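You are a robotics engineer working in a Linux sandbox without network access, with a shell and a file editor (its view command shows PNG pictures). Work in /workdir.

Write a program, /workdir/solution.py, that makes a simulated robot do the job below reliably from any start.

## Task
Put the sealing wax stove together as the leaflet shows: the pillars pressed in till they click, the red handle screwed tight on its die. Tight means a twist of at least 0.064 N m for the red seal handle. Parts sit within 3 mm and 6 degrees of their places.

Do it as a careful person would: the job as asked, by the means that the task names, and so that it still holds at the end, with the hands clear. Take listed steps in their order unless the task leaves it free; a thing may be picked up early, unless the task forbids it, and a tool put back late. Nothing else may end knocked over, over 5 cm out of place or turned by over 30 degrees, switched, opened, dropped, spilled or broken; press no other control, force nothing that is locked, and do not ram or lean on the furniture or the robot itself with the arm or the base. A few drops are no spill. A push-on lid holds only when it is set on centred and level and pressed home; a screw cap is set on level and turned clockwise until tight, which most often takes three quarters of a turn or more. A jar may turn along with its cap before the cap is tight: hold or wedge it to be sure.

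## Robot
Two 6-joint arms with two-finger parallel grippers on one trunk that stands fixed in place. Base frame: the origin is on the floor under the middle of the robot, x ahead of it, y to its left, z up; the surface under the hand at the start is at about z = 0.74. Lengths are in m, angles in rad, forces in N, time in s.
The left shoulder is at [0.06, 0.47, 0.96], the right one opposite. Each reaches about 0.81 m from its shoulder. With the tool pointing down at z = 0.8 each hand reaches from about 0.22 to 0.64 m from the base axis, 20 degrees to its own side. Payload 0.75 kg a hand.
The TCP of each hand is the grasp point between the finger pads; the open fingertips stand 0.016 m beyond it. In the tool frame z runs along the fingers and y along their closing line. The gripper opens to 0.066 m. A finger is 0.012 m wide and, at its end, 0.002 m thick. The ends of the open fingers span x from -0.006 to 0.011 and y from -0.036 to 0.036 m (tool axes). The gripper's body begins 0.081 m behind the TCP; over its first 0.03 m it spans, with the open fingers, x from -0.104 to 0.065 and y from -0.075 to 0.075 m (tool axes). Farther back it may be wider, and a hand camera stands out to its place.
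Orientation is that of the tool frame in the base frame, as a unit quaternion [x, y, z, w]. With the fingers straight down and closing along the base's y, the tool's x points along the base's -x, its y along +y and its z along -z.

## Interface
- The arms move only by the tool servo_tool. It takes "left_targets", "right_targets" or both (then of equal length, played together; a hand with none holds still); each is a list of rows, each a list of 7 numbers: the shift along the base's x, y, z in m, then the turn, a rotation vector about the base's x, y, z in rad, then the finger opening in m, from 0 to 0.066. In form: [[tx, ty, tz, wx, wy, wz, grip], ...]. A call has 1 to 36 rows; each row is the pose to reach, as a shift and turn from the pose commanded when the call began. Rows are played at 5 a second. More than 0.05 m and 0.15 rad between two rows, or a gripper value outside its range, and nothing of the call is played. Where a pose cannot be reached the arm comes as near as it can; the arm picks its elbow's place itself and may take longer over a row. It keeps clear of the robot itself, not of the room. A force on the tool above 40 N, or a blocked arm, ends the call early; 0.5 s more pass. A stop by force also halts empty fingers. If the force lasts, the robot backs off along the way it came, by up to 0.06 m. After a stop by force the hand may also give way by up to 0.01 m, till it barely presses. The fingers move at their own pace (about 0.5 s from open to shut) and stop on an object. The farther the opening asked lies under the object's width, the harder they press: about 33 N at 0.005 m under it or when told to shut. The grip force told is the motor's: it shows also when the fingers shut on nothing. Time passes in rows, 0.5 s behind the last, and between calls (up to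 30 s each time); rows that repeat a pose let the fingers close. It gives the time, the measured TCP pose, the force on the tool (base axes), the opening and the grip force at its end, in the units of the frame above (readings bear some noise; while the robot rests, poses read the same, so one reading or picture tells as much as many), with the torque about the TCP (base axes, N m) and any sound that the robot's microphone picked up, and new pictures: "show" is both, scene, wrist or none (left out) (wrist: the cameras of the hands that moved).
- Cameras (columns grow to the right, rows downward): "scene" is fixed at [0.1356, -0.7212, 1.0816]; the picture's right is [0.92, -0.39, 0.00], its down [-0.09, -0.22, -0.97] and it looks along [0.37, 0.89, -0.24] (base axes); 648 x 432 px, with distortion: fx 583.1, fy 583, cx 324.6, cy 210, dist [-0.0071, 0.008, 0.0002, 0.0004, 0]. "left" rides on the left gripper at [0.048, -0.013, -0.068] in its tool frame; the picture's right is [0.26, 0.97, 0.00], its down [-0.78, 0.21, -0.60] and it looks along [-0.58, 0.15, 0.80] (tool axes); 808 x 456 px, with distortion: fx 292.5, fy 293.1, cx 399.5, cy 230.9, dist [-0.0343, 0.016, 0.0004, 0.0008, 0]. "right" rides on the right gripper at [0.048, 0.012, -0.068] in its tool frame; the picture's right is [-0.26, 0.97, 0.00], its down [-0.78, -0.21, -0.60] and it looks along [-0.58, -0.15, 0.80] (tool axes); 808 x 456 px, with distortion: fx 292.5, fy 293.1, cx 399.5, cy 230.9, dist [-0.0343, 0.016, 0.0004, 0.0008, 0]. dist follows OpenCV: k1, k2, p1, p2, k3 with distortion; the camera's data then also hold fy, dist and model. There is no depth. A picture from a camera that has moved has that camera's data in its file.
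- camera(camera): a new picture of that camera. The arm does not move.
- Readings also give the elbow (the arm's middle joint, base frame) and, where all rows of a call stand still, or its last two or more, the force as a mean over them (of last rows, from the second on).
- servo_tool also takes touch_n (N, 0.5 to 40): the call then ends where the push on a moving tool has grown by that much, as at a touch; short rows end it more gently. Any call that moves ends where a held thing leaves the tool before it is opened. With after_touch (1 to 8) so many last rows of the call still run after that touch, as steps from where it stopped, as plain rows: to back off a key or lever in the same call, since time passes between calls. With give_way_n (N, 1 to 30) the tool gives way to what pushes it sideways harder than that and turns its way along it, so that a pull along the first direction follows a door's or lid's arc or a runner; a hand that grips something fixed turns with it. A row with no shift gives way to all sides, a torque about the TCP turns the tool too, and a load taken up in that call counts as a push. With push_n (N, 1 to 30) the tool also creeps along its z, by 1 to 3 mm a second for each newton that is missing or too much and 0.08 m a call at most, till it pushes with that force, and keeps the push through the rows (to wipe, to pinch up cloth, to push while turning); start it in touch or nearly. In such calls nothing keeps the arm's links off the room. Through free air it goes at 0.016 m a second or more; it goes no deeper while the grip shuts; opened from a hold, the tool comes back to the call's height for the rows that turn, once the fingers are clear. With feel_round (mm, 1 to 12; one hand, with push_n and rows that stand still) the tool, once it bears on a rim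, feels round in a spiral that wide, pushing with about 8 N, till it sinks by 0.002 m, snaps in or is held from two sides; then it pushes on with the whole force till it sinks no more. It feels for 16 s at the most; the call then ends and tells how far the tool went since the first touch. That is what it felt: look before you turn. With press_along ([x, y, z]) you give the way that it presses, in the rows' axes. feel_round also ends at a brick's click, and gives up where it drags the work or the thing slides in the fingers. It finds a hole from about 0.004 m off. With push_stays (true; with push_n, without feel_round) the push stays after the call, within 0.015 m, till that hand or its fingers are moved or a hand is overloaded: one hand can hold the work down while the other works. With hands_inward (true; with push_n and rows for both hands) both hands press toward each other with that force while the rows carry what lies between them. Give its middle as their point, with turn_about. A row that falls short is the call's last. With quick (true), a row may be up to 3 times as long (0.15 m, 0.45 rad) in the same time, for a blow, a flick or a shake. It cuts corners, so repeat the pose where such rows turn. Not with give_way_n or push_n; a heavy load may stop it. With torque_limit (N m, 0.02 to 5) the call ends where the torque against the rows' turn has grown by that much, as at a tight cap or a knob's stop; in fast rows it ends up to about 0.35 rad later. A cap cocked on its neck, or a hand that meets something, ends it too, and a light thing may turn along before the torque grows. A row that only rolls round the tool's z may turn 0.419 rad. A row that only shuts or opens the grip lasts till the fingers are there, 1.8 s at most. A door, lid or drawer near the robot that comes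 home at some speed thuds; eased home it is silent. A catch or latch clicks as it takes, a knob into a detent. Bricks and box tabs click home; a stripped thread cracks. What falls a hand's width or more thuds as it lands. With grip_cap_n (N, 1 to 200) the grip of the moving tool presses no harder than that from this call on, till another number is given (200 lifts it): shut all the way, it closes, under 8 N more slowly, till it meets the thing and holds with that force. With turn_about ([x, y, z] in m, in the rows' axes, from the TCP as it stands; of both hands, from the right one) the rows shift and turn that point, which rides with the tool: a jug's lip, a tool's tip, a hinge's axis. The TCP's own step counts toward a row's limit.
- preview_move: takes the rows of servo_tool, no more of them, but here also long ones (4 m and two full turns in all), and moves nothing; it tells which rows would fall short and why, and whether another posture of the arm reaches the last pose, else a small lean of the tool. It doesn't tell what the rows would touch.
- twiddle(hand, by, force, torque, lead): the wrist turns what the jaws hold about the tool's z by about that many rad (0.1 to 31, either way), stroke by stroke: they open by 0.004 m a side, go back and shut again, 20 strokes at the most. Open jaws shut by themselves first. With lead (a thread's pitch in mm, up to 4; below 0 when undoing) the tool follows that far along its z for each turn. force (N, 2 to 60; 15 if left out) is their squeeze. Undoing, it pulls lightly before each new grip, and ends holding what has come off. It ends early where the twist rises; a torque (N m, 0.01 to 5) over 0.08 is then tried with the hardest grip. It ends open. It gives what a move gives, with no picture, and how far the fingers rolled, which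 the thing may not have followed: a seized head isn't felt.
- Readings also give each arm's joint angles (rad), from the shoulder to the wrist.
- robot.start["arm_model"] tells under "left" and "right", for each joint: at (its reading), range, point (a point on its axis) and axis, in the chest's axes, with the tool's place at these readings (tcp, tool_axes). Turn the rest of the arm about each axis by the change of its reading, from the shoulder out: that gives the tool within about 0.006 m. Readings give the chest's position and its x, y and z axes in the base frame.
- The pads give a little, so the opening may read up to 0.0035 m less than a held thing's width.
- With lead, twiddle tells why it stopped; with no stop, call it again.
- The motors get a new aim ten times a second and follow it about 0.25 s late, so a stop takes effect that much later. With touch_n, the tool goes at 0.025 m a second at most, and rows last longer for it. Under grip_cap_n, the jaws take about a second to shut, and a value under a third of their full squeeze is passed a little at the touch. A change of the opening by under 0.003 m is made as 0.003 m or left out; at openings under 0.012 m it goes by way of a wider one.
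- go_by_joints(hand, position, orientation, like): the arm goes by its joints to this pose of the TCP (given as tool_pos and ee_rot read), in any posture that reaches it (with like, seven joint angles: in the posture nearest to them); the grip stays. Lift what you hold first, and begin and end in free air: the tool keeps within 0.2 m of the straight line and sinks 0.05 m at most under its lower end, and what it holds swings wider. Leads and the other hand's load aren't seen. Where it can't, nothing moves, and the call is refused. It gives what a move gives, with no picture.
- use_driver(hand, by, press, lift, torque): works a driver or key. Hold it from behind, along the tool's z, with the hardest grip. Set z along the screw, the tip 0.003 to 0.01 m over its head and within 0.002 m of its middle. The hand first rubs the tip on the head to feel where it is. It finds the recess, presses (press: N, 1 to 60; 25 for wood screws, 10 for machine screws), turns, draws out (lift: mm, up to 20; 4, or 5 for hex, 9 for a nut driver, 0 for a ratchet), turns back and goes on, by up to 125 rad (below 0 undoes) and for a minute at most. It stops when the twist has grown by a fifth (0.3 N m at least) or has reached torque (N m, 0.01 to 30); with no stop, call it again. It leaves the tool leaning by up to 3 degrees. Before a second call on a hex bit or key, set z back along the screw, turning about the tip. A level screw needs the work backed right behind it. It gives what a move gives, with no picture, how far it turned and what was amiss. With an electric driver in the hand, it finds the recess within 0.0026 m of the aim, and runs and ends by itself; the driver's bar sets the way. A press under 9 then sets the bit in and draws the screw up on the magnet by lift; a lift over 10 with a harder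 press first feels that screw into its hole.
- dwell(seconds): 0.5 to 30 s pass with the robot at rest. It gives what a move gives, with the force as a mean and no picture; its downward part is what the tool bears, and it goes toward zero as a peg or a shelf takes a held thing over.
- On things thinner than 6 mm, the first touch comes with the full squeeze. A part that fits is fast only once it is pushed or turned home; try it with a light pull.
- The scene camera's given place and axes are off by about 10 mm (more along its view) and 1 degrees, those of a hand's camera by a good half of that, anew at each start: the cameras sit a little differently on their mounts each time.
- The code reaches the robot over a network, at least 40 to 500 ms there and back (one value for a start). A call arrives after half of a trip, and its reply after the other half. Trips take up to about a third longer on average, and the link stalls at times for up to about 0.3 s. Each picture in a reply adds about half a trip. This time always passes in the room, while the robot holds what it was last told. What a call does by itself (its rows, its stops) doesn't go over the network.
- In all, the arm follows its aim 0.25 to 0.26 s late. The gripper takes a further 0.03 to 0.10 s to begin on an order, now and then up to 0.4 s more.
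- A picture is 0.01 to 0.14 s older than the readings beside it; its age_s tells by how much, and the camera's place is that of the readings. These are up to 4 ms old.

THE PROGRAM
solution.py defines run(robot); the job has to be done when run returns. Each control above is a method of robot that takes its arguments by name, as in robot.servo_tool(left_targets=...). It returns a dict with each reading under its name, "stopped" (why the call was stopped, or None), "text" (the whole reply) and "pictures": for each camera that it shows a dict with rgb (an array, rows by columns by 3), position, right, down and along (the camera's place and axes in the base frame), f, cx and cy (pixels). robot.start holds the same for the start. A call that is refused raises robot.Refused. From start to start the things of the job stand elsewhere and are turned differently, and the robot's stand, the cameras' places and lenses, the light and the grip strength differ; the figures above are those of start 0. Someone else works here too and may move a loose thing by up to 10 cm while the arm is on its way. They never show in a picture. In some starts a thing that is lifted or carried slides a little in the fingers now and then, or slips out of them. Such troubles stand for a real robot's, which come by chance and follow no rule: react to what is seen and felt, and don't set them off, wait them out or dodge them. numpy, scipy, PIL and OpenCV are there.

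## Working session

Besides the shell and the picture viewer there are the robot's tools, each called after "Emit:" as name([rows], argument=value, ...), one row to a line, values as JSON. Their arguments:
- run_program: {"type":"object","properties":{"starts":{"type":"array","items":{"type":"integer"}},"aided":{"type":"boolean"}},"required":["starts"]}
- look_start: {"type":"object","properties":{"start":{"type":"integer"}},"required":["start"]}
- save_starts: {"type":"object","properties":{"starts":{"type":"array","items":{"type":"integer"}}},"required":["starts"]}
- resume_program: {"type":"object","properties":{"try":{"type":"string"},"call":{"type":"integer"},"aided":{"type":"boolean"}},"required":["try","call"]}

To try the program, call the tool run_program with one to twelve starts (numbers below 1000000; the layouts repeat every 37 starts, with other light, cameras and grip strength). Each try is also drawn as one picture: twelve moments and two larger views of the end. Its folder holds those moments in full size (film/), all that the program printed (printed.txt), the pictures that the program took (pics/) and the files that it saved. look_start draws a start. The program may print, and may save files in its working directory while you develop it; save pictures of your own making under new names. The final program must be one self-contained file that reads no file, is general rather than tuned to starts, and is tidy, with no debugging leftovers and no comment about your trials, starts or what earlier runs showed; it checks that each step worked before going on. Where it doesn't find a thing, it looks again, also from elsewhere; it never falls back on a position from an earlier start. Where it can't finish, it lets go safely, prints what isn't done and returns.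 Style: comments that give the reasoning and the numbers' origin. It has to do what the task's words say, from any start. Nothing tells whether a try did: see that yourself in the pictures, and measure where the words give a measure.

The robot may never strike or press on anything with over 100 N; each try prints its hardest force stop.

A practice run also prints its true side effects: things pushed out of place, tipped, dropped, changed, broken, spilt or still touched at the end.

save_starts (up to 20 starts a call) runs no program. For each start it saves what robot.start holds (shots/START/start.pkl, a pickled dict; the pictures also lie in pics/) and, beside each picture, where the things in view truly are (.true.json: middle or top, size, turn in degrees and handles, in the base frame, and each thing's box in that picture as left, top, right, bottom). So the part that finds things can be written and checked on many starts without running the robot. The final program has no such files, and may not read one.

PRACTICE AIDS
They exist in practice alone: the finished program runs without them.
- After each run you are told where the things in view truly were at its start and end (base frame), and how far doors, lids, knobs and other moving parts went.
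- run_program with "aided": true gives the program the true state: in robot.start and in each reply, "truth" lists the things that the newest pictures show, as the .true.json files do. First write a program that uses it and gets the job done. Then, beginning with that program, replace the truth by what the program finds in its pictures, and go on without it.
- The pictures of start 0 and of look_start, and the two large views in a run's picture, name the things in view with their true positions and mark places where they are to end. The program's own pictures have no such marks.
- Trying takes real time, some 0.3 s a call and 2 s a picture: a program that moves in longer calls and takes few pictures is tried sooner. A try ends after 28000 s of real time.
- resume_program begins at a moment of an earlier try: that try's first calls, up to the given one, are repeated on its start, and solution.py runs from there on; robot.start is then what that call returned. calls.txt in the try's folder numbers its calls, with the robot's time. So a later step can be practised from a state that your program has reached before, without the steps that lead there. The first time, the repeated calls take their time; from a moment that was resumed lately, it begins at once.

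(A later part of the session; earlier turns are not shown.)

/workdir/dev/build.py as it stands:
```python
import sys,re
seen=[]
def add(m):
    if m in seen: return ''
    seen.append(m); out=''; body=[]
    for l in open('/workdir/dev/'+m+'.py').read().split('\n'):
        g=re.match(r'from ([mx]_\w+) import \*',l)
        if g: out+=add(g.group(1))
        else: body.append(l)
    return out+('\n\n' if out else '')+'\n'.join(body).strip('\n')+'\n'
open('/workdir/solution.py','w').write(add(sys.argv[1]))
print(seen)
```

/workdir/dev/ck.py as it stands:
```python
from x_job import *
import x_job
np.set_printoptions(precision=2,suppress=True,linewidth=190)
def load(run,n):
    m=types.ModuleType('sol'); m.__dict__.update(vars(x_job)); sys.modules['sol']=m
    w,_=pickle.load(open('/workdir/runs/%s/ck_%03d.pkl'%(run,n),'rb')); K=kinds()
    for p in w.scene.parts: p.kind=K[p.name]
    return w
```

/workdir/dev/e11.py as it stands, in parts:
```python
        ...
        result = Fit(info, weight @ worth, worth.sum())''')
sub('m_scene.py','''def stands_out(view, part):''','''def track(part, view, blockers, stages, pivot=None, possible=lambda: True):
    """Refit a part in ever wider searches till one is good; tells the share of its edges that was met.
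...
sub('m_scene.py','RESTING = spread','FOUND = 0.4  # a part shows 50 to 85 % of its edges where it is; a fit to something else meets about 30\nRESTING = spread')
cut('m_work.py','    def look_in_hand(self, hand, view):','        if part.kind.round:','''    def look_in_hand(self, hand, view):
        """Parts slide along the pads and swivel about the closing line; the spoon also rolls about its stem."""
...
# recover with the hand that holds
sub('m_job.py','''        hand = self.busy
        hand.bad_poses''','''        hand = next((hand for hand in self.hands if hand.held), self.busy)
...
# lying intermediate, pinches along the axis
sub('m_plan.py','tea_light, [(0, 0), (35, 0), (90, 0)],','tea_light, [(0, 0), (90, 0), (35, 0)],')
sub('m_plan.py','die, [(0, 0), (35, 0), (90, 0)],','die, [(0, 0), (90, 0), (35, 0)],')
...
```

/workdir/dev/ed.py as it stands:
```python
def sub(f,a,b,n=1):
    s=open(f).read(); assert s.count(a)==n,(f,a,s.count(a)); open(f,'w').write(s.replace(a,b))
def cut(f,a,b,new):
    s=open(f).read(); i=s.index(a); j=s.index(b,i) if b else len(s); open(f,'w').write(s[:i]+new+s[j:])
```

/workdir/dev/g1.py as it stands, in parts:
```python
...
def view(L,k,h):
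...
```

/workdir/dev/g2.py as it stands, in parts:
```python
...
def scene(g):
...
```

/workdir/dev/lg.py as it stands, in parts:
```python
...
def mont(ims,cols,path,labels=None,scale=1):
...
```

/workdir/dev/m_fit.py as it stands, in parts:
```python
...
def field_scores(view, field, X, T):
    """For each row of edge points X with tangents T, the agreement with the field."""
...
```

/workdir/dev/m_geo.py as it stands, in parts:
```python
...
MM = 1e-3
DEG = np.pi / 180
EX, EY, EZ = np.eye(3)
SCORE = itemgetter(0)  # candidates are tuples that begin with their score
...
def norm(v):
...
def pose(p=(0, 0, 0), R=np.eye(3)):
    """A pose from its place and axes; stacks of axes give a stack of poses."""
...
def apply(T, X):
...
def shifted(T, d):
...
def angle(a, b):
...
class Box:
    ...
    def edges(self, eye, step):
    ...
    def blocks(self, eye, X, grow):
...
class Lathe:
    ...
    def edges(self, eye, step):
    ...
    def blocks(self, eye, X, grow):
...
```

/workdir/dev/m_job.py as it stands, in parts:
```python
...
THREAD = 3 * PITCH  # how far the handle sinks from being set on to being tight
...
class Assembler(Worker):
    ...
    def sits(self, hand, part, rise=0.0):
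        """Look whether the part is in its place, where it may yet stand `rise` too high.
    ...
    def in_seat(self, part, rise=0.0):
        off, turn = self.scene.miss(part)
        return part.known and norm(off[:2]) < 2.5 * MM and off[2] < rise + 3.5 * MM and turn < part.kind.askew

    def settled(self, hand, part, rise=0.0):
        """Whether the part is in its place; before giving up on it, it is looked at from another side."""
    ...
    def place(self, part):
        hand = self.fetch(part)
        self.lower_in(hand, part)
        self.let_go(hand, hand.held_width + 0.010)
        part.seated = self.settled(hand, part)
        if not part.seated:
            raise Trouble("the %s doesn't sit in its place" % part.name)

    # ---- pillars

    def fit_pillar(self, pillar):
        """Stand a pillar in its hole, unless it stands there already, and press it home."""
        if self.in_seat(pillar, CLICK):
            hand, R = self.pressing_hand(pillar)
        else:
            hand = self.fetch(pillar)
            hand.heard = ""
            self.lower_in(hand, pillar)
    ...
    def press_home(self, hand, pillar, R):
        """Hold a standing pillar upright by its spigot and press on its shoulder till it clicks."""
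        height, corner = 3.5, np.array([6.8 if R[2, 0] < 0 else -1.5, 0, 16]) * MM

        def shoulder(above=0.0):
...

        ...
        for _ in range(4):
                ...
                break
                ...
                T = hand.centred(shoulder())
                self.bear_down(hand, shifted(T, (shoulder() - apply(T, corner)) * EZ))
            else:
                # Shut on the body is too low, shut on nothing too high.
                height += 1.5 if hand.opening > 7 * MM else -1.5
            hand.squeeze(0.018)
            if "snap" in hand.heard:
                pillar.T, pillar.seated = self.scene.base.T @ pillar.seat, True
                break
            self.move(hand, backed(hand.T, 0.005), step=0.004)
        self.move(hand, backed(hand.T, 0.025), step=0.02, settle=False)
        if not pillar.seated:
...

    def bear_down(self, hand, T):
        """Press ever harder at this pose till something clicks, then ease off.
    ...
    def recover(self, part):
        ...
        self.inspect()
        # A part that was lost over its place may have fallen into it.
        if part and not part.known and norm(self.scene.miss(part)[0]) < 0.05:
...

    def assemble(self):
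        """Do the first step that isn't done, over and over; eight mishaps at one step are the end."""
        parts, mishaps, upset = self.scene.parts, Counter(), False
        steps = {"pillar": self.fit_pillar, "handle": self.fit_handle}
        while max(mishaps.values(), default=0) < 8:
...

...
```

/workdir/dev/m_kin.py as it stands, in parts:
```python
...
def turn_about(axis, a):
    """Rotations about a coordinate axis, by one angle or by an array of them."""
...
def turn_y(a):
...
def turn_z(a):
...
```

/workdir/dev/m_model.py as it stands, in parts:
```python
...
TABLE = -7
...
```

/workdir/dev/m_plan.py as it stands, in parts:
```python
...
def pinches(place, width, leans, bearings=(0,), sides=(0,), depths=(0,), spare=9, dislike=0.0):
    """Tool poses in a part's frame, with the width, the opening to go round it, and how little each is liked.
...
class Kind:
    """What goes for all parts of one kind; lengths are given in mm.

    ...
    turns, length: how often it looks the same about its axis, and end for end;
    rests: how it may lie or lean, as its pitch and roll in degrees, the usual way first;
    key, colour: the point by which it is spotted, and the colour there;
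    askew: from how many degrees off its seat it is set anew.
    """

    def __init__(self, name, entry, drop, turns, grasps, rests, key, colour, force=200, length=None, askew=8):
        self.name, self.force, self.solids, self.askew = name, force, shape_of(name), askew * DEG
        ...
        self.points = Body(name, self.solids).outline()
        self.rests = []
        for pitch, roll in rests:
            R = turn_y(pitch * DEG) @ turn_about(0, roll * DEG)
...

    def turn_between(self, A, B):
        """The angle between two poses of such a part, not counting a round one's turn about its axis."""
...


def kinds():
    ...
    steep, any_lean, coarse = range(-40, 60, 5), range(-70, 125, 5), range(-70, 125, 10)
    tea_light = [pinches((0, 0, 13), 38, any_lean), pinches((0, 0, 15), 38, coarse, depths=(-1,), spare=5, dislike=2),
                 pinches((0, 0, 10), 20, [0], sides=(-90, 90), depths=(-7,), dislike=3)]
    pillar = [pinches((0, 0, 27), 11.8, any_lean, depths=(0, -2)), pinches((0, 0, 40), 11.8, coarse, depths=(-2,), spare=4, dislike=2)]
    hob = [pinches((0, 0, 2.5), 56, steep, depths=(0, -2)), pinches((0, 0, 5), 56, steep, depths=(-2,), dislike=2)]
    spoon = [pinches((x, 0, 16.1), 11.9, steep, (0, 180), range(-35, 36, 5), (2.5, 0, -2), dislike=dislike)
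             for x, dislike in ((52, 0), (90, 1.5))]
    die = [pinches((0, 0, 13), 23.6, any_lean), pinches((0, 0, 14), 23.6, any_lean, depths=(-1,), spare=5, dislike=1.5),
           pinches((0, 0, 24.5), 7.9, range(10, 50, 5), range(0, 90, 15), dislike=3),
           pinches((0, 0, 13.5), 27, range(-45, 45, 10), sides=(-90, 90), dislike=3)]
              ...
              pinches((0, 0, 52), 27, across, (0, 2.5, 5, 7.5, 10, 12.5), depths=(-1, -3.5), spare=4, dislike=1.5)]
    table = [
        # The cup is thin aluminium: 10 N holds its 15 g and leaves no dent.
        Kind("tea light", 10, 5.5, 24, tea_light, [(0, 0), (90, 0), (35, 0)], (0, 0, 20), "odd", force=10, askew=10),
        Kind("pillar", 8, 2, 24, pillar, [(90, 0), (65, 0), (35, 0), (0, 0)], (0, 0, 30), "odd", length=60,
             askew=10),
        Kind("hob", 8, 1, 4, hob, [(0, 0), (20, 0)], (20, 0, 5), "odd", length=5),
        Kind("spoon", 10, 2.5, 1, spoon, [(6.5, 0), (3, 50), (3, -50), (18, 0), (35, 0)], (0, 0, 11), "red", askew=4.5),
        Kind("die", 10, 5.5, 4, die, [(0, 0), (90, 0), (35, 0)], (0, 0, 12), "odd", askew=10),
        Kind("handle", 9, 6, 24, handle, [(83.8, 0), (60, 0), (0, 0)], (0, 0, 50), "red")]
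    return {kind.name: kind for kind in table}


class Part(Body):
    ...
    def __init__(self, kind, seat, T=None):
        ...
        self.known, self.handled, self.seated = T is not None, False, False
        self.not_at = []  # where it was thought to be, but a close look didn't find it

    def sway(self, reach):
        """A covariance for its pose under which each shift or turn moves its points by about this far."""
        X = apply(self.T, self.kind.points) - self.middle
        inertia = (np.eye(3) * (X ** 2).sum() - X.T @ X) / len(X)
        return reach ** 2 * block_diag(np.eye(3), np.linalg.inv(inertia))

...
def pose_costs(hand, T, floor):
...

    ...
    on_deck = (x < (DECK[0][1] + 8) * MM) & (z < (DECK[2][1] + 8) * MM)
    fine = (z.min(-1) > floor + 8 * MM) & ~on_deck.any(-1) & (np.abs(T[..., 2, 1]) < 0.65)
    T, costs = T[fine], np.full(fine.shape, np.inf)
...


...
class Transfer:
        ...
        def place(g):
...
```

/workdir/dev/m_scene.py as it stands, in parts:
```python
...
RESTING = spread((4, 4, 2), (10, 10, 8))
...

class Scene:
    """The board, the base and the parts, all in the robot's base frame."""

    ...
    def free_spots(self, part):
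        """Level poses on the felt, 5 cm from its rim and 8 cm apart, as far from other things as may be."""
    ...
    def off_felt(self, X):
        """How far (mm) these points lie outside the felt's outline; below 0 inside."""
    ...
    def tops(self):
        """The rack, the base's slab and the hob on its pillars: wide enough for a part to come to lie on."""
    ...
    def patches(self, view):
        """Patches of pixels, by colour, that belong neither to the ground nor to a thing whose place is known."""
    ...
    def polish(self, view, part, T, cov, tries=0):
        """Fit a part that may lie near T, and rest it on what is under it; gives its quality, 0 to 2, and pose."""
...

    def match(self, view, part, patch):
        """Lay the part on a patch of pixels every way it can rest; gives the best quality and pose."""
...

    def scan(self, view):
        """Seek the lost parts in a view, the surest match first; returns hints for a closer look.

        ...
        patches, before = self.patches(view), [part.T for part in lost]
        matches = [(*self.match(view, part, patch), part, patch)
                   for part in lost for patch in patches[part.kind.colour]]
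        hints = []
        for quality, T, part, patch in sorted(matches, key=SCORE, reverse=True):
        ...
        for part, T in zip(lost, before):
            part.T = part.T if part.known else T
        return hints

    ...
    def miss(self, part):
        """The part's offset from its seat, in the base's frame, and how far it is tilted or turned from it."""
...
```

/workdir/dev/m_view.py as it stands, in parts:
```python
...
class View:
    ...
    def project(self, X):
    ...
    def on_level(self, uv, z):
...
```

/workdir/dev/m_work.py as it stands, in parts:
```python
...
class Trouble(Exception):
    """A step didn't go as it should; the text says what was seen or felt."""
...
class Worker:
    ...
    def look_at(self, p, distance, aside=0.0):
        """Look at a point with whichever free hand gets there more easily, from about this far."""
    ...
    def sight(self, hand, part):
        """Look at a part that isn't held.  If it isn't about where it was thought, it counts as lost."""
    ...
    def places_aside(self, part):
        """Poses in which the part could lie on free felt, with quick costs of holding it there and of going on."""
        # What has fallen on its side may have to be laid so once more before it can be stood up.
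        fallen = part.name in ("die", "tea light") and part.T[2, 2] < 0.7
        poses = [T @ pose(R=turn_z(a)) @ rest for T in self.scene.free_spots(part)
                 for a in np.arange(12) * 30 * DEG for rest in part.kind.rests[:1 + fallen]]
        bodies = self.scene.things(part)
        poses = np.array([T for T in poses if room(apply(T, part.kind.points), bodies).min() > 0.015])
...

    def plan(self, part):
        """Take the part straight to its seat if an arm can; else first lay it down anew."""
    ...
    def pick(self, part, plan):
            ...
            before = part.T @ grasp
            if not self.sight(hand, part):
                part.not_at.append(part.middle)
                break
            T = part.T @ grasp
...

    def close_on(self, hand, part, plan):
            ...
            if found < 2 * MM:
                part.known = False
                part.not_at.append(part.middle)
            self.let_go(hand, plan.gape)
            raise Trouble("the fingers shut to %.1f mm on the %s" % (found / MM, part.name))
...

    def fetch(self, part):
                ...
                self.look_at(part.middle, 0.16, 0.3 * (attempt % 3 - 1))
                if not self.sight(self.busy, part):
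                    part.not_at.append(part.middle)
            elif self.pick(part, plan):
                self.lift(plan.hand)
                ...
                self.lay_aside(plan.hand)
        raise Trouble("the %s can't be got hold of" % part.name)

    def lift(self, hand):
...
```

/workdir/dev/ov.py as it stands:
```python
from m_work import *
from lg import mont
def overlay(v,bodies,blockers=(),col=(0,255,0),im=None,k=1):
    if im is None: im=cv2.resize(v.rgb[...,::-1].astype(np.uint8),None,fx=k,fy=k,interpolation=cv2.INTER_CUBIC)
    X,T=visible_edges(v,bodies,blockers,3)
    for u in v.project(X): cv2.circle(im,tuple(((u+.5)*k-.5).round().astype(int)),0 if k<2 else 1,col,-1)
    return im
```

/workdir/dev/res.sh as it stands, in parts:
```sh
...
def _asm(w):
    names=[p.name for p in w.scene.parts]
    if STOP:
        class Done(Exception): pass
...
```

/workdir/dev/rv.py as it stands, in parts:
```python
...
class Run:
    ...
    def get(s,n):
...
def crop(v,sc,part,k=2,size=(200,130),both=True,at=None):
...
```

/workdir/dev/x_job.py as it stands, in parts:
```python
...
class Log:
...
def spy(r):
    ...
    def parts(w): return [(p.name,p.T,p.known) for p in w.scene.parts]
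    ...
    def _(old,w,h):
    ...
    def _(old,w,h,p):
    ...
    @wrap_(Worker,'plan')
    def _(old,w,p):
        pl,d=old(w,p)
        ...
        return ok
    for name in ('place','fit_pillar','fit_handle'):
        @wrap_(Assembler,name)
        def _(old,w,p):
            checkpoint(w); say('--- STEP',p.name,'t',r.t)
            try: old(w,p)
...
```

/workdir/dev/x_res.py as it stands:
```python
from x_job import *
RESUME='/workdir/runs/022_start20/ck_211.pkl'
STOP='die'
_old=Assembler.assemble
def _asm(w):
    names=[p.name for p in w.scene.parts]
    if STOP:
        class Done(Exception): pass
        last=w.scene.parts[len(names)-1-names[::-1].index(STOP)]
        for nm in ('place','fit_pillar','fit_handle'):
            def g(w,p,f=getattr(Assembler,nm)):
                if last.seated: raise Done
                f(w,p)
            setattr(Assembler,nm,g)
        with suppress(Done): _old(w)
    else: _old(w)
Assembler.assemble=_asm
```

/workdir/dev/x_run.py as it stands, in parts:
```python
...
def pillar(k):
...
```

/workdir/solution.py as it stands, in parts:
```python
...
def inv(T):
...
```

View /workdir/v/a.png

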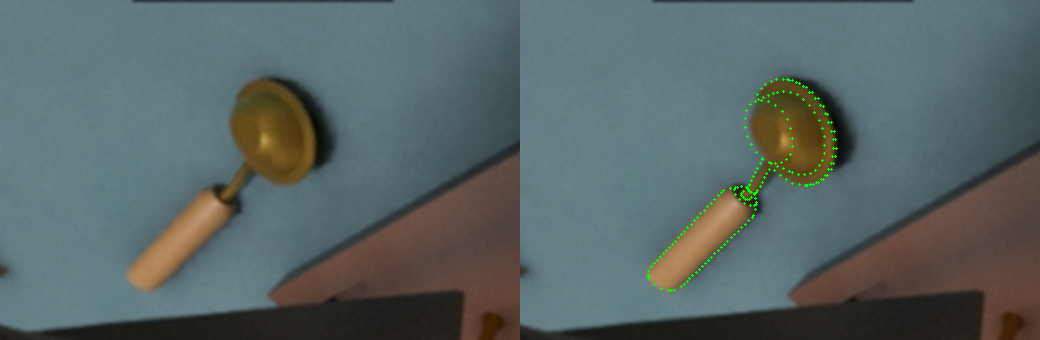

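```bash
cd /workdir/dev; cat > e12.py <<'E'
from ed import *
P,S,W,J='m_plan.py','m_scene.py','m_work.py','m_job.py'
# kinds: halfway poses, spoon upside down, pillars have a direction
sub(P,'''    rests: how it may lie or lean, as its pitch and roll in degrees, the usual way first;
''','''    rests: how it may lie or lean, as its pitch and roll in degrees, the usual way first;
    halfway: likewise, how it may be put down on the way from fallen over to upright;
''')
sub(P,"key, colour, force=200, length=None, askew=8):","key, colour, halfway=(), force=200, length=None, askew=8):")
cut(P,"        self.rests = []\n","    def turn_between",'''        self.rests, self.halfway = ([self.resting(*angles) for angles in ways] for ways in (rests, halfway))

    def resting(self, pitch, roll):
        """Its pose when it is turned so and lies with its middle over the origin."""
        R = turn_y(pitch * DEG) @ turn_about(0, roll * DEG)
        X = self.points @ R.T
        return pose(-X.min(0) - np.ptp(X, axis=0) * (0.5, 0.5, 0), R)

''')
sub(P,'''             for x, dislike in ((52, 0), (90, 1.5))]
''','''             for x, dislike in ((52, 0), (90, 1.5))]
    spoon += [pinches((90, 0, 16.1), 11.9, range(-40, 60, 10), (0, 180), (-150, -140, 140, 150), (-2,), spare=5)]
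''')
cut(P,"    table = [\n","    return {kind.name",'''    table = [
        # The cup is thin aluminium: 10 N holds its 15 g and leaves no dent.
        Kind("tea light", 10, 5.5, 24, tea_light, [(0, 0), (90, 0), (35, 0)], (0, 0, 20), "odd", [(90, 0)],
             force=10, askew=10),
        Kind("pillar", 8, 2, 24, pillar, [(90, 0), (65, 0), (35, 0), (0, 0)], (0, 0, 30), "odd", askew=10),
        Kind("hob", 8, 1, 4, hob, [(0, 0), (20, 0)], (20, 0, 5), "odd", length=5),
        # Stood on the lip of its cup at a roll of under 100 degrees, the spoon tips towards upright.
        Kind("spoon", 10, 2.5, 1, spoon, [(6.5, 0), (3, 50), (3, -50), (18, 0), (35, 0), (0, 157), (0, -157)],
             (0, 0, 11), "red", [(-22, 82), (-22, -82)], askew=4.5),
        Kind("die", 10, 5.5, 4, die, [(0, 0), (90, 0), (35, 0)], (0, 0, 12), "odd", [(90, 0)], askew=10),
        Kind("handle", 9, 6, 24, handle, [(83.8, 0), (60, 0), (0, 0)], (0, 0, 50), "red")]
''')
sub(P,"(np.abs(T[..., 2, 1]) < 0.65)","(np.abs(T[..., 2, 1]) < 0.95)")
sub(P,'''        self.not_at = []  # where it was thought to be, but a close look didn't find it
''','''        self.not_at = []  # where it was thought to be, but a close look didn't find it
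        self.tumbled = False  # whether it has been out of sight since it was handled

    def turn_over(self):
        """Take it to lie end for end to what was thought."""
        self.T = self.T @ pose(np.ptp(self.kind.points[:, 2]) * EZ, turn_y(np.pi))
''')
# scan: one rest at a time
cut(S,"    def match(self, view, part, patch):","    def scan(self",'''    def match(self, view, part, rest, patch):
        """Lay the part, resting this way, on a patch of pixels; gives the best quality and pose."""
        kind, under = part.kind, view.on_level(patch.mean(0, keepdims=True), self.floor)
        levels = [self.work[2, 3] + TABLE * MM * (self.off_felt(under)[0] > 0)]
        levels += [apply(top.T, top.bulk[0].hi)[2] for top in self.tops() if top.blocks(view.eye, under)[0]]
        # A part that leans on the highest top there may have its foot on a lower one.
        usual = max(levels) + apply(kind.rests[0], kind.key)[2]
        height = min((level + apply(rest, kind.key)[2] for level in levels), key=lambda z: abs(z - usual))
        keys, tries = view.on_level(patch[::1 + len(patch) // 150], height), []
        # Headings are tried so close that no end of it moves by over 7 mm between them.
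        arm = np.linalg.norm((apply(rest, kind.points) - apply(rest, kind.key))[:, :2], axis=1).max()
        for R in turn_z(np.linspace(0, 2 * np.pi, int(2 * np.pi * arm / (7 * MM)), endpoint=False)) @ rest[:3, :3]:
            part.T = pose(keys.mean(0) - R @ kind.key, R)
            X, T = part.edges(view.eye, 3 * MM)
            shown = ~part.blocks(view.eye, X)
            scores = field_scores(view, view.field, X[shown] + (keys - keys.mean(0))[:, None], T[shown]) / shown.sum()
            tries.append((scores.max(), pose(keys[scores.argmax()] - R @ kind.key, R)))
        best = max((self.polish(view, part, T, RESTING) for _, T in sorted(tries, key=SCORE)[-3:]), key=SCORE)
        # A middling match may be a part that leans on something.
        if 0.5 < best[0] < 1.5:
            part.T = best[1]
            quality, T = self.polish(view, part, part.T, part.sway(6 * MM), 6000)
            best = max(best, (quality - 0.05, T), key=SCORE)
        return best

''')
sub(S,'''        matches = [(*self.match(view, part, patch), part, patch)
                   for part in lost for patch in patches[part.kind.colour]]
''','''        # Till it has been handled, a part lies the usual way.  Upside down, the spoon shows no red wax.
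        matches = [(*self.match(view, part, rest, patch), part, patch)
                   for part in lost for rest in part.kind.rests[:None if part.handled else 1]
                   for patch in patches[part.kind.colour if rest[2, 2] > -0.5 else "odd"]]
''')
sub(S,'''            part.T = part.T if part.known else T
''','''            part.T, part.tumbled = part.T if part.known else T, part.handled
''')
sub(W,'''        # What has fallen on its side may have to be laid so once more before it can be stood up.
        fallen = part.name in ("die", "tea light") and part.T[2, 2] < 0.7
        poses = [T @ pose(R=turn_z(a)) @ rest for T in self.scene.free_spots(part)
                 for a in np.arange(12) * 30 * DEG for rest in part.kind.rests[:1 + fallen]]
''','''        rests = part.kind.rests[:1] + part.kind.halfway * int(part.T[2, 2] < 0.7)
        poses = [T @ pose(R=turn_z(a)) @ rest for T in self.scene.free_spots(part)
                 for a in np.arange(12) * 30 * DEG for rest in rests]
''')
# pillars
sub(J,'''                self.bear_down(hand, shifted(T, (shoulder() - apply(T, corner)) * EZ))
''','''                self.bear_down(hand, shifted(T, (shoulder() - apply(T, corner)) * EZ))
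                # Its two ends look alike, but only one of them clicks.
                if pillar.tumbled and "snap" not in hand.heard:
                    pillar.turn_over()
''')
sub(J,'''                pillar.T, pillar.seated = self.scene.base.T @ pillar.seat, True
                break
''','''                pillar.T, pillar.seated = self.scene.base.T @ pillar.seat, True
            if pillar.seated or pillar.T[2, 2] < 0:
                break
''')
cut(J,"        # A part that was lost over its place may have fallen into it.","    def assemble",'''        # A part that was lost over its place may have fallen into it.  The empty recess shows
        # much the same edges, so the part counts as set only once the fingers have set it.
        if part and not part.known and norm(self.scene.miss(part)[0]) < 0.05:
            seat = apply(self.scene.base.T @ part.seat, part.kind.key)
            if all(norm(seat - p) > 0.03 for p in part.not_at):
                part.known = self.settled(self.busy, part, THREAD * (part is self.scene.handle))
                part.tumbled = part.handled

''')
E
python e12.py && sed -i 's/for p in w.scene.parts: p.kind=K\[p.name\]/for p in w.scene.parts: p.kind=K[p.name]; p.tumbled=getattr(p,"tumbled",False)/' x_job.py ck.py && python build.py x_job && cat > h4.py <<'E'
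from ck import *
import time
w=load('025_start32',224); sc=w.scene; p=sc.spoon; p.known=True
for yaw in (-83,0,50,120,200):
  for r in (5,6):
    p.T=pose((0.419,-0.065,sc.work[2,3]),turn_z(yaw*DEG))@p.kind.rests[r]
    t=time.time(); pl,d=w.plan(p)
    if pl.cost==np.inf: print(yaw,r,'none'); continue
    A=p.T@pl.turn@pl.grasp; B=pl.goal@pl.grasp
    print(yaw,r,pl.hand.name,'%.1f'%pl.cost,d,'side %.0f -> %.0f z %.0f'%(np.arcsin(A[2,1])/DEG,np.arcsin(B[2,1])/DEG,(B[2,3]-sc.floor)/MM),'%.1fs'%(time.time()-t))
w=load('025_start36',146); sc=w.scene; p=sc.parts[2]; p.turn_over(); t=time.time(); pl,d=w.plan(p); print(pl.cost,d,pl.hand.name,time.time()-t)
E
python h4.py
```

```text
['x_job', 'm_job', 'm_work', 'm_scene', 'm_plan', 'm_find', 'm_arm', 'm_kin', 'm_fit', 'm_model', 'm_view', 'm_geo']
-83 5 right 11.4 False side 7 -> -59 z 59 8.1s
-83 6 right 11.4 False side -7 -> 59 z 59 7.1s
0 5 none
0 6 none
50 5 none
50 6 none
120 5 left 15.6 False side 17 -> -52 z 61 4.6s
120 6 right 11.2 False side -7 -> 59 z 59 6.7s
200 5 right 11.5 False side 7 -> -59 z 59 6.1s
200 6 right 11.6 False side -7 -> 59 z 59 6.0s
5.018578545553366 False left 7.8297858238220215
```

```bash
cd /workdir/dev; cat > e13.py <<'E'
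from ed import *
P,S,W,J='m_plan.py','m_scene.py','m_work.py','m_job.py'
sub(J,"            seat = apply(self.scene.base.T @ part.seat, part.kind.key)\n","            seat = apply(self.scene.base.T @ part.seat @ inv(part.T), part.middle)\n")
sub(J,"off[2] < rise + 3.5 * MM and turn","-3.5 * MM < off[2] < rise + 3.5 * MM and turn")
sub(W,'''        raise Trouble("the %s can't be got hold of" % part.name)
''','''        part.doubt()
        raise Trouble("the %s can't be got hold of" % part.name)
''')
sub(P,'''    def turn_over(self):''','''    def doubt(self):
        """Take it as lost, and trust a match in this place less from now on."""
        self.known = False
        self.not_at.append(self.middle)

    def turn_over(self):''')
sub(W,'''                part.known = False
                part.not_at.append(part.middle)
''','''                part.doubt()
''')
sub(W,'''            if not self.sight(hand, part):
                part.not_at.append(part.middle)
''','''            if not self.sight(hand, part):
                part.doubt()
''')
sub(W,'''                if not self.sight(self.busy, part):
                    part.not_at.append(part.middle)
''','''                if not self.sight(self.busy, part):
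                    part.doubt()
''')
sub('res.sh',"    names=[p.name for p in w.scene.parts]\n","    names=[p.name for p in w.scene.parts]; sc=w.scene\n    $4\n")
E
python e13.py; ls ../runs/025_start36/ck* | head -5; ./res.sh 025_start36 090 pillar; grep -c . ../solution.py
```

```text
../runs/025_start36/ck_011.pkl
../runs/025_start36/ck_026.pkl
../runs/025_start36/ck_050.pkl
../runs/025_start36/ck_075.pkl
../runs/025_start36/ck_090.pkl
2109
```

Emit:
resume_program(try="025_start36", call=90, aided=true)

```text
start 36: the program ran to its end; ended at 275 s after 100 calls; force stops 0; side effects: none; picture: runs/026_start36/film.png
truly, at the start (base frame, m): tea light middle [0.328, 0.337, 0.757], turned 140.0 degrees; copper hob plate middle [0.365, 0.14, 0.761], turned -90.0 degrees; wax melting spoon middle [0.393, -0.157, 0.758], turned -105.0 degrees; square brass seal die middle [0.493, -0.095, 0.76], turned 96.0 degrees; brass pillar middle [0.425, 0.24, 0.78], turned 90.0 degrees; brass pillar middle [0.425, 0.3, 0.78], turned 90.0 degrees; brass pillar middle [0.495, 0.24, 0.78], turned 90.0 degrees; brass pillar middle [0.495, 0.3, 0.78], turned 90.0 degrees; red seal handle middle [0.454, -0.259, 0.759], turned 135.0 degrees; wax project board middle [0.455, 0.05, 0.75], turned -90.0 degrees; walnut stove base middle [0.505, 0.03, 0.784], turned -90.0 degrees
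truly, at the end (base frame, m): tea light middle [0.505, 0.081, 0.765], turned 103.0 degrees; copper hob plate middle [0.365, 0.14, 0.761], turned -90.0 degrees; wax melting spoon middle [0.393, -0.157, 0.758], turned -105.0 degrees; square brass seal die middle [0.493, -0.095, 0.76], turned 96.0 degrees; brass pillar middle [0.526, 0.101, 0.787], turned 104.0 degrees; brass pillar middle [0.484, 0.101, 0.787], turned 60.0 degrees; brass pillar middle [0.526, 0.059, 0.787], turned 75.0 degrees; brass pillar middle [0.484, 0.059, 0.787], turned 90.0 degrees; red seal handle middle [0.451, -0.263, 0.759], turned -155.0 degrees; wax project board middle [0.455, 0.05, 0.75], turned -90.0 degrees
['hob', 'spoon', 'die', 'handle']
```

```bash
cd /workdir/dev; cat > dg.sh <<'E'
#!/bin/bash
# steps and sightings of one run, from the first line that matches $2
grep -E "STEP|TROUBLE|DROP|scan|PLAN|recover|!!${4:+|$4}" /workdir/runs/$1/log.txt | sed 's/moved \[[^]]*\]//;s/slid \[[^]]*\]//' | cut -c1-150 | awk "/$2/{f=1} f" | head -${3:-30}
E
chmod +x dg.sh; ./dg.sh 026_start36 STEP 14; ls ../runs/025_start36/ck_011.pkl; ./res.sh 025_start36 011 "tea light" "sc.tea_light.turn_over(); sc.tea_light.handled=True"
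```

```text
90 --- STEP pillar t 118.6
92 scan 4.7s pillar 1.61 OK d0.25 [-10. 146.   6.]
92 PLAN pillar left 1.3 aside lean 90 side -2 spare 9
107 PLAN pillar left 4.6 direct lean 60 side 0 spare 9
130    !! snap None 
133 --- STEP pillar t 211.1
133 PLAN pillar left 0.0 direct lean 15 side 0 spare 9
157    !! snap None 
160 --- STEP pillar t 240.4
160 PLAN pillar left 0.0 direct lean 10 side 0 spare 9
185    !! snap None 
../runs/025_start36/ck_011.pkl
```

Emit:
resume_program(try="025_start36", call=11, aided=true)

```text
start 36: the program ran to its end; ended at 93 s after 52 calls; force stops 0; side effects: none; picture: runs/027_start36/film.png
truly, at the start (base frame, m): tea light middle [0.328, 0.337, 0.757], turned 140.0 degrees; copper hob plate middle [0.365, 0.14, 0.761], turned -90.0 degrees; wax melting spoon middle [0.393, -0.157, 0.758], turned -105.0 degrees; square brass seal die middle [0.493, -0.095, 0.76], turned 96.0 degrees; brass pillar middle [0.425, 0.24, 0.78], turned 90.0 degrees; brass pillar middle [0.425, 0.3, 0.78], turned 90.0 degrees; brass pillar middle [0.495, 0.24, 0.78], turned 90.0 degrees; brass pillar middle [0.495, 0.3, 0.78], turned 90.0 degrees; red seal handle middle [0.454, -0.259, 0.759], turned 135.0 degrees; wax project board middle [0.455, 0.05, 0.75], turned -90.0 degrees; walnut stove base middle [0.505, 0.03, 0.784], turned -90.0 degrees
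truly, at the end (base frame, m): tea light middle [0.505, 0.081, 0.765], turned 112.0 degrees; copper hob plate middle [0.365, 0.14, 0.761], turned -90.0 degrees; wax melting spoon middle [0.393, -0.157, 0.758], turned -105.0 degrees; square brass seal die middle [0.493, -0.095, 0.76], turned 96.0 degrees; brass pillar middle [0.425, 0.24, 0.78], turned 90.0 degrees; brass pillar middle [0.425, 0.3, 0.78], turned 90.0 degrees; brass pillar middle [0.495, 0.24, 0.78], turned 90.0 degrees; brass pillar middle [0.495, 0.3, 0.78], turned 90.0 degrees; red seal handle middle [0.45, -0.263, 0.759], turned -152.0 degrees; wax project board middle [0.455, 0.05, 0.75], turned -90.0 degrees
Mishap: the tea light can't be got hold of
['pillar', 'pillar', 'pillar', 'pillar', 'hob', 'spoon', 'die', 'handle']
```

```bash
cd /workdir/dev; cat > e14.py <<'E'
from ed import *
P,S,W,J='m_plan.py','m_scene.py','m_work.py','m_job.py'
sub(P,'''    tea_light = [pinches((0, 0, 13), 38, any_lean), pinches(''','''    upturned = [*range(-155, -120, 5), *range(125, 160, 5)]
    tea_light = [pinches((0, 0, 13), 38, any_lean), pinches((0, 0, 9), 38, upturned),
                 pinches(''')
sub(P,'''    pillar = [pinches((0, 0, 27), 11.8, any_lean, depths=(0, -2)), pinches(''','''    pillar = [pinches((0, 0, 27), 11.8, [*any_lean, *upturned], depths=(0, -2)),
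              pinches(''')
E
python e14.py; python build.py x_job >/dev/null; cat > h4.py <<'E'
from ck import *
import time
def show(w,p):
    t=time.time(); pl,d=w.plan(p)
    if pl.cost==np.inf: print('none'); return
    A=p.T@pl.turn@pl.grasp; B=pl.goal@pl.grasp
    print(pl.hand.name,'%.1f'%pl.cost,d,'lean %.0f -> %.0f z %.0f'%(angle(A[:3,2],-EZ)/DEG,angle(B[:3,2],-EZ)/DEG,(B[2,3]-w.scene.floor)/MM),'%.1fs'%(time.time()-t))
w=load('025_start36',11); p=w.scene.tea_light; p.turn_over(); show(w,p); p.T=w.scene.base.T@p.seat; p.turn_over(); show(w,p)
w=load('025_start36',146); sc=w.scene; p=sc.parts[2]; p.turn_over(); show(w,p)
w=load('025_start2',242); sc=w.scene; p=sc.parts[4]; p.turn_over(); show(w,p)
w=load('025_start9',187); sc=w.scene; p=sc.parts[3]; p.turn_over(); show(w,p)
E
python h4.py;  ./res.sh 025_start36 011 "tea light" "sc.tea_light.turn_over(); sc.tea_light.handled=True"
```

```text
left 2.4 False lean 49 -> 140 z 13 8.0s
none
left 4.2 False lean 55 -> 145 z -2 10.2s
left 4.1 False lean 55 -> 145 z -2 13.0s
left 4.2 False lean 56 -> 145 z -2 9.6s
```

Emit:
resume_program(try="025_start36", call=11, aided=true)

```text
start 36: the program ran to its end; ended at 108 s after 39 calls; force stops 0; side effects: none; picture: runs/028_start36/film.png
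truly, at the start (base frame, m): tea light middle [0.328, 0.337, 0.757], turned 140.0 degrees; copper hob plate middle [0.365, 0.14, 0.761], turned -90.0 degrees; wax melting spoon middle [0.393, -0.157, 0.758], turned -105.0 degrees; square brass seal die middle [0.493, -0.095, 0.76], turned 96.0 degrees; brass pillar middle [0.425, 0.24, 0.78], turned 90.0 degrees; brass pillar middle [0.425, 0.3, 0.78], turned 90.0 degrees; brass pillar middle [0.495, 0.24, 0.78], turned 90.0 degrees; brass pillar middle [0.495, 0.3, 0.78], turned 90.0 degrees; red seal handle middle [0.454, -0.259, 0.759], turned 135.0 degrees; wax project board middle [0.455, 0.05, 0.75], turned -90.0 degrees; walnut stove base middle [0.505, 0.03, 0.784], turned -90.0 degrees
truly, at the end (base frame, m): tea light middle [0.506, 0.08, 0.765], turned 37.0 degrees; copper hob plate middle [0.365, 0.14, 0.761], turned -90.0 degrees; wax melting spoon middle [0.393, -0.157, 0.758], turned -105.0 degrees; square brass seal die middle [0.493, -0.095, 0.76], turned 96.0 degrees; brass pillar middle [0.425, 0.24, 0.78], turned 90.0 degrees; brass pillar middle [0.425, 0.3, 0.78], turned 90.0 degrees; brass pillar middle [0.495, 0.24, 0.78], turned 90.0 degrees; brass pillar middle [0.495, 0.3, 0.78], turned 90.0 degrees; red seal handle middle [0.45, -0.263, 0.759], turned -152.0 degrees; wax project board middle [0.455, 0.05, 0.75], turned -90.0 degrees
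['pillar', 'pillar', 'pillar', 'pillar', 'hob', 'spoon', 'die', 'handle']
```

```bash
cd /workdir/dev; grep -E "sight|held|PLAN" ../runs/028_start36/log.txt | sed 's/moved \[[^]]*\]//;s/slid \[[^]]*\]//' | cut -c1-130 | tail -14; cat > z9.py <<'E'
from rv import *
import sys
ims=[];lab=[]
for a in sys.argv[1:]:
    name,n=a.split(':'); R=Run(name); v,sc=R.get(int(n)); p=sc.tea_light
    ims+=crop(v,sc,p,k=2,size=(160,140),both=False)[:0]+crop(v,sc,p,k=2,size=(160,140))[:1]; lab+=[a]
mont(ims,4,'a.png',lab,scale=1)
E
L=$(grep -E "sight" ../runs/028_start36/log.txt | awk '{print "028_start36:"$1}' | tail -4); X=""; for s in 022_start14 022_start21 022_start28 022_start34; do X="$X $(grep -E "sight tea" ../runs/$s/log.txt | awk -v s=$s '{print s":"$1}' | sed -n '1p;$p')"; done; python z9.py $L $X
```

```text
17    sight tea light True 0.85  at [-177.  306.   11.] t180 true [-177.  307.   10.] t0 y140.0
20    held 0.86  miss [-175.7  255.4   52. ] 180.0 true [-176.  307.   49.] t0 y141.0
23    held 0.66  miss [-150.6  246.3   31. ] 89.6 true [-157.  288.   39.] t90 y-30.0
27    sight tea light True 0.57  at [-157.  290.   20.] t90 true [-157.  289.   19.] t90 y-30.0
27 PLAN tea light left 3.0 direct lean 55 side -0 spare 9
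30    sight tea light True 0.53  at [-157.  289.   21.] t89 true [-157.  289.   19.] t90 y-30.0
32    sight tea light True 0.45  at [-156.  291.   19.] t94 true [-157.  289.   19.] t90 y-30.0
34    sight tea light True 0.59  at [-157.  290.   19.] t91 true [-157.  289.   19.] t90 y-30.0
36    sight tea light True 0.66  at [-157.  290.   19.] t92 true [-157.  289.   19.] t90 y-30.0
39    held 0.79  miss [-151.2  248.    51.3] 91.6 true [-158.  290.   59.] t90 y-30.0
41    held 0.77  miss [-1.7  0.3 37.7] 3.7 true [-2. 51. 56.] t178 y36.0
43    held 0.69  miss [-1.4 -0.5 13.8] 0.3 true [-1. 49. 32.] t178 y36.0
45    held 0.67  miss [ 0.9 -0.1  5.9] 0.3 true [ 1. 50. 24.] t179 y36.0
48    sight tea light True 0.72  at [ 1. 49. 19.] t1 miss [ 1.2 -0.7  0.4] 1.3 true [ 1. 50. 18.] t180 y37.0
```

View /workdir/v/a.png

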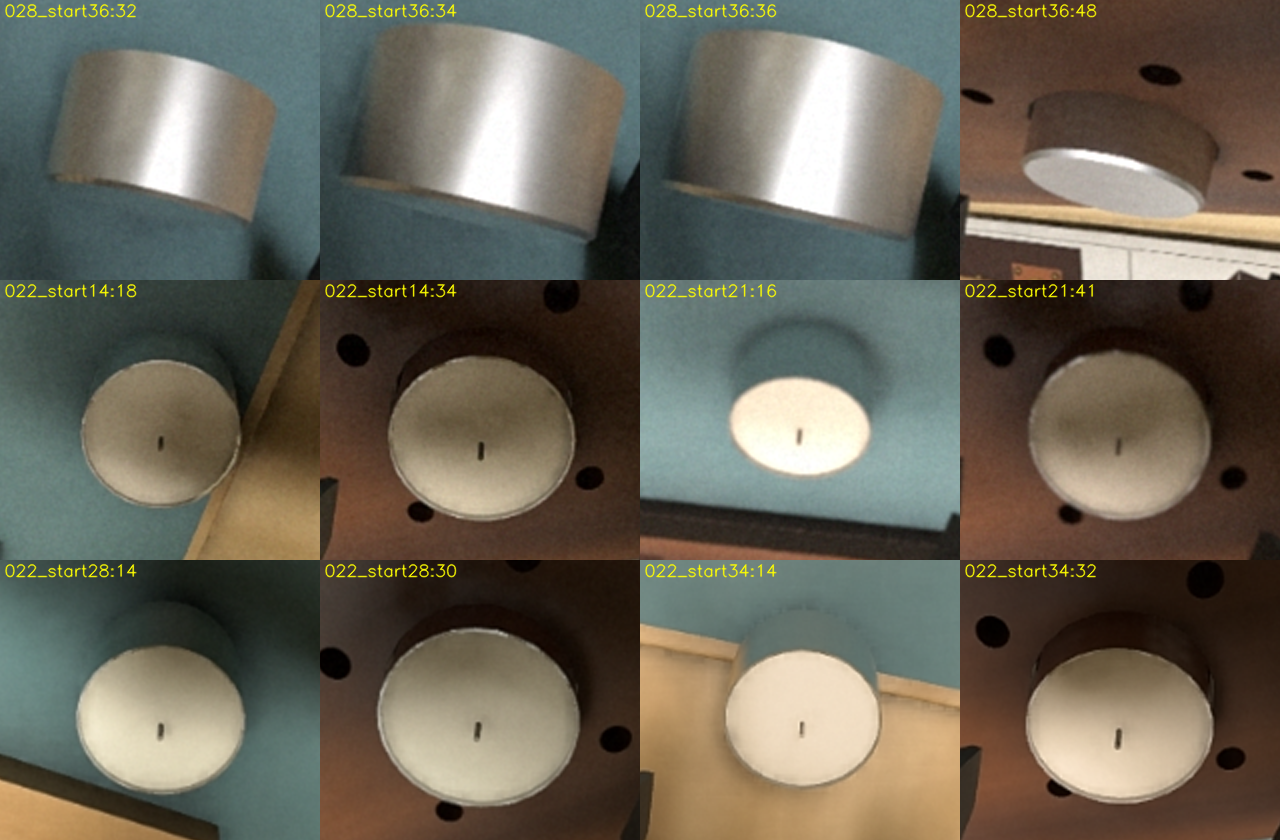

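```bash
cd /workdir/dev; cat > e15.py <<'E'
from ed import *
P,S,W,J='m_plan.py','m_scene.py','m_work.py','m_job.py'
sub(P,"pinches((0, 0, 9), 38, upturned)","pinches((0, 0, 7), 38, upturned)")
sub(S,'''class Scene:
''','''def speck(view, point):
    """By what share the darkest speck within 5 mm of this point on a level face is darker than its surroundings."""
    across = np.linspace(-9, 9, 37) * MM
    uv = view.project(point + np.stack(np.meshgrid(across, across, [0]), -1).reshape(-1, 3))
    face = cv2.remap(view.rgb.mean(2).astype(np.float32), uv.reshape(37, 37, 2).astype(np.float32), None, cv2.INTER_LINEAR)
    face = cv2.blur(face, (2, 2)) + 5
    return 1 - (face / cv2.morphologyEx(face, cv2.MORPH_CLOSE, np.ones((9, 9))))[8:-8, 8:-8].min()


class Scene:
''')
E
python e15.py; cat > h2.py <<'E'
from rv import *
import re
res=[]
for d in sorted(glob.glob('/workdir/runs/02[258]_*')+glob.glob('/workdir/runs/019_*')):
    name=os.path.basename(d); R=Run(name); L=[]
    for line in open(d+'/log.txt'):
        m=re.match(r'(\d+)\s+sight tea light True .* miss .* true \[([^\]]*)\] t(\d+)',line)
        if m: L.append((int(m[1]),m[2],m[3]))
    for n,at,t in L[-2:]:
        v,sc=R.get(n); p=sc.tea_light; top=apply(p.T,20*MM*EZ)
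        res.append((round(float(speck(v,top)),2),name,n,t,round(norm(top-v.eye),2)))
res.sort(); print(len(res),res[:8],res[len(res)//2],res[-1])
E
python h2.py | sed 's/np.float64//g'
```

```text
32 [(0.04, '028_start36', 48, '180', 0.12), (0.06, '025_start25', 35, '0', 0.15), (0.08, '025_start25', 32, '0', 0.2), (0.25, '019_start6', 27, '0', 0.12), (0.25, '025_start32', 62, '0', 0.13), (0.32, '022_start21', 41, '0', 0.13), (0.35, '022_start25', 43, '0', 0.12), (0.37, '025_start9', 42, '0', 0.13)] (0.53, '022_start20', 32, '0', 0.12) (0.71, '025_start5', 59, '0', 0.12)
```

```bash
cd /workdir/dev; cat > e16.py <<'E'
from ed import *
P,S,W,J='m_plan.py','m_scene.py','m_work.py','m_job.py'
sub(J,'''    # ---- pillars
''','''    def shows_wick(self, light, aside):
        """The wick is darker than the wax by 25 % or more; on the bare bottom no speck comes to 10 %."""
        self.look_at(apply(light.T, light.kind.key), 0.14, aside)
        return self.sits(self.busy, light) and speck(self.view, apply(light.T, light.kind.key)) > 0.15

    def fit_tea_light(self, light):
        """Its outline is the same either way up, so after a fall the wick has to tell."""
        self.place(light)
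        if light.tumbled and not any(self.shows_wick(light, aside) for aside in (0, 0.4)):
            light.seated = False
            light.turn_over()
            raise Trouble("the tea light stands upside down")

    # ---- pillars
''')
sub(J,'''steps = {"pillar"''','''steps = {"tea light": self.fit_tea_light, "pillar"''')
E
python e16.py; ./res.sh 025_start36 011 "tea light" "sc.tea_light.turn_over(); sc.tea_light.handled=sc.tea_light.tumbled=True"; sed -i "s/for name in ('place','fit_pillar','fit_handle')/for name in ('fit_tea_light','place','fit_pillar','fit_handle')/; s/            checkpoint(w); say('--- STEP'/            if (name,p.name)==('place','tea light'): return old(w,p)\n&/; s/def _(old,w,p):\$/def _(old,w,p,name=None):/" x_job.py; python - <<'E'
s=open('/workdir/dev/x_job.py').read()
s=s.replace("""        def _(old,w,p,name=None):
            if (name""","""        def _(old,w,p,name=name):
            if (name""")
open('/workdir/dev/x_job.py','w').write(s)
E
./res.sh 025_start36 011 "tea light" "sc.tea_light.turn_over(); sc.tea_light.handled=sc.tea_light.tumbled=True"
```

```text
(no output)
```

Emit:
resume_program(try="025_start36", call=11, aided=true)

```text
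start 36: the program ran to its end; ended at 912 s after 425 calls; force stops 0; side effects: none; picture: runs/029_start36/film.png
truly, at the start (base frame, m): tea light middle [0.328, 0.337, 0.757], turned 140.0 degrees; copper hob plate middle [0.365, 0.14, 0.761], turned -90.0 degrees; wax melting spoon middle [0.393, -0.157, 0.758], turned -105.0 degrees; square brass seal die middle [0.493, -0.095, 0.76], turned 96.0 degrees; brass pillar middle [0.425, 0.24, 0.78], turned 90.0 degrees; brass pillar middle [0.425, 0.3, 0.78], turned 90.0 degrees; brass pillar middle [0.495, 0.24, 0.78], turned 90.0 degrees; brass pillar middle [0.495, 0.3, 0.78], turned 90.0 degrees; red seal handle middle [0.454, -0.259, 0.759], turned 135.0 degrees; wax project board middle [0.455, 0.05, 0.75], turned -90.0 degrees; walnut stove base middle [0.505, 0.03, 0.784], turned -90.0 degrees
truly, at the end (base frame, m): tea light middle [0.505, 0.08, 0.765], turned -102.0 degrees; copper hob plate middle [0.365, 0.14, 0.761], turned -90.0 degrees; wax melting spoon middle [0.393, -0.157, 0.758], turned -105.0 degrees; square brass seal die middle [0.493, -0.095, 0.76], turned 96.0 degrees; brass pillar middle [0.425, 0.24, 0.78], turned 90.0 degrees; brass pillar middle [0.425, 0.3, 0.78], turned 90.0 degrees; brass pillar middle [0.495, 0.24, 0.78], turned 90.0 degrees; brass pillar middle [0.495, 0.3, 0.78], turned 90.0 degrees; red seal handle middle [0.451, -0.263, 0.759], turned -154.0 degrees; wax project board middle [0.455, 0.05, 0.75], turned -90.0 degrees
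Mishap: the tea light doesn't sit in its place
Mishap: the tea light stands upside down
Mishap: the tea light can't be got hold of
Mishap: the tea light is not to be found
Mishap: the tea light is not to be found
Mishap: the tea light is not to be found
Mishap: the tea light is not to be found
Mishap: the tea light is not to be found
['tea light', 'pillar', 'pillar', 'pillar', 'pillar', 'hob', 'spoon', 'die', 'handle']
```

```bash
cd /workdir/dev; ./dg.sh 029_start36 STEP 14; grep sight ../runs/029_start36/log.txt | tail -1; ./res.sh 025_start36 146 pillar "sc.parts[2].tumbled=True"
```

```text
11 --- STEP tea light t 22.5
11 PLAN tea light left 2.5 aside lean 145 side 1 spare 9
26 PLAN tea light left 2.9 direct lean 55 side -0 spare 9
47 TROUBLE the tea light doesn't sit in its place
47 --- recover
51 --- STEP tea light t 99.2
51 PLAN tea light left 11.3 direct lean 0 side -1 spare 5
91 TROUBLE the tea light stands upside down
91 --- recover
95 --- STEP tea light t 162.3
95 PLAN tea light !! none
98 PLAN tea light !! none
101 PLAN tea light !! none
104 PLAN tea light !! none
212    sight tea light False 0.25 moved [ 0.  0.  0.  0.  0. -0.] at [-8. 53. 36.] t28 miss [-4.1 -0.2 18.6] 28.2 true [-0. 50. 18.] t180 y-102.0
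```

Emit:
resume_program(try="025_start36", call=146, aided=true)

```text
start 36: the program ran to its end; ended at 424 s after 132 calls; force stops 1, the hardest at 48 N; side effects: none; picture: runs/030_start36/film.png
truly, at the start (base frame, m): tea light middle [0.328, 0.337, 0.757], turned 140.0 degrees; copper hob plate middle [0.365, 0.14, 0.761], turned -90.0 degrees; wax melting spoon middle [0.393, -0.157, 0.758], turned -105.0 degrees; square brass seal die middle [0.493, -0.095, 0.76], turned 96.0 degrees; brass pillar middle [0.425, 0.24, 0.78], turned 90.0 degrees; brass pillar middle [0.425, 0.3, 0.78], turned 90.0 degrees; brass pillar middle [0.495, 0.24, 0.78], turned 90.0 degrees; brass pillar middle [0.495, 0.3, 0.78], turned 90.0 degrees; red seal handle middle [0.454, -0.259, 0.759], turned 135.0 degrees; wax project board middle [0.455, 0.05, 0.75], turned -90.0 degrees; walnut stove base middle [0.505, 0.03, 0.784], turned -90.0 degrees
truly, at the end (base frame, m): tea light middle [0.504, 0.081, 0.765], turned 103.0 degrees; copper hob plate middle [0.365, 0.14, 0.761], turned -90.0 degrees; wax melting spoon middle [0.393, -0.156, 0.758], turned -105.0 degrees; square brass seal die middle [0.493, -0.095, 0.76], turned 96.0 degrees; brass pillar middle [0.526, 0.101, 0.787], turned 169.0 degrees; brass pillar middle [0.484, 0.101, 0.787], turned 60.0 degrees; brass pillar middle [0.526, 0.059, 0.787], turned 75.0 degrees; brass pillar middle [0.484, 0.059, 0.787], turned 75.0 degrees; red seal handle middle [0.451, -0.262, 0.759], turned -155.0 degrees; wax project board middle [0.455, 0.05, 0.75], turned -90.0 degrees
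Mishap: a pillar didn't click
Mishap: the pillar slipped out of the fingers
['hob', 'spoon', 'die', 'handle']
```

```bash
cd /workdir/dev; ./dg.sh 030_start36 STEP 14; ./res.sh 025_start32 224 spoon
```

```text
146 --- STEP pillar t 219.7
166 TROUBLE a pillar didn't click
166 --- recover
170 --- STEP pillar t 244.3
170 PLAN pillar left 4.2 aside lean 125 side 0 spare 9
180    !! thud stopped in row 26 (left hand): the held thing left the tool; the commanded pose is now the measured one 
180 TROUBLE the pillar slipped out of the fingers
180 --- recover
185 --- STEP pillar t 287.6
185 scan 5.8s pillar 1.03  d0.24 [ 32. -67.  32.]; pillar 0.97  d0.22 [ 24. -55.  44.]; pillar 0.84  d0.24 [ 35. -66.  29.]
187 scan 3.4s pillar 0.83  d0.16 [-39. -62.  27.]; pillar 0.83  d0.32 [186. 113.  -1.]
189 scan 2.0s 
191 scan 1.8s pillar 1.33 OK d0.25 [-143.  293.   14.]
191 PLAN pillar left 1.3 direct lean 55 side -0 spare 9
```

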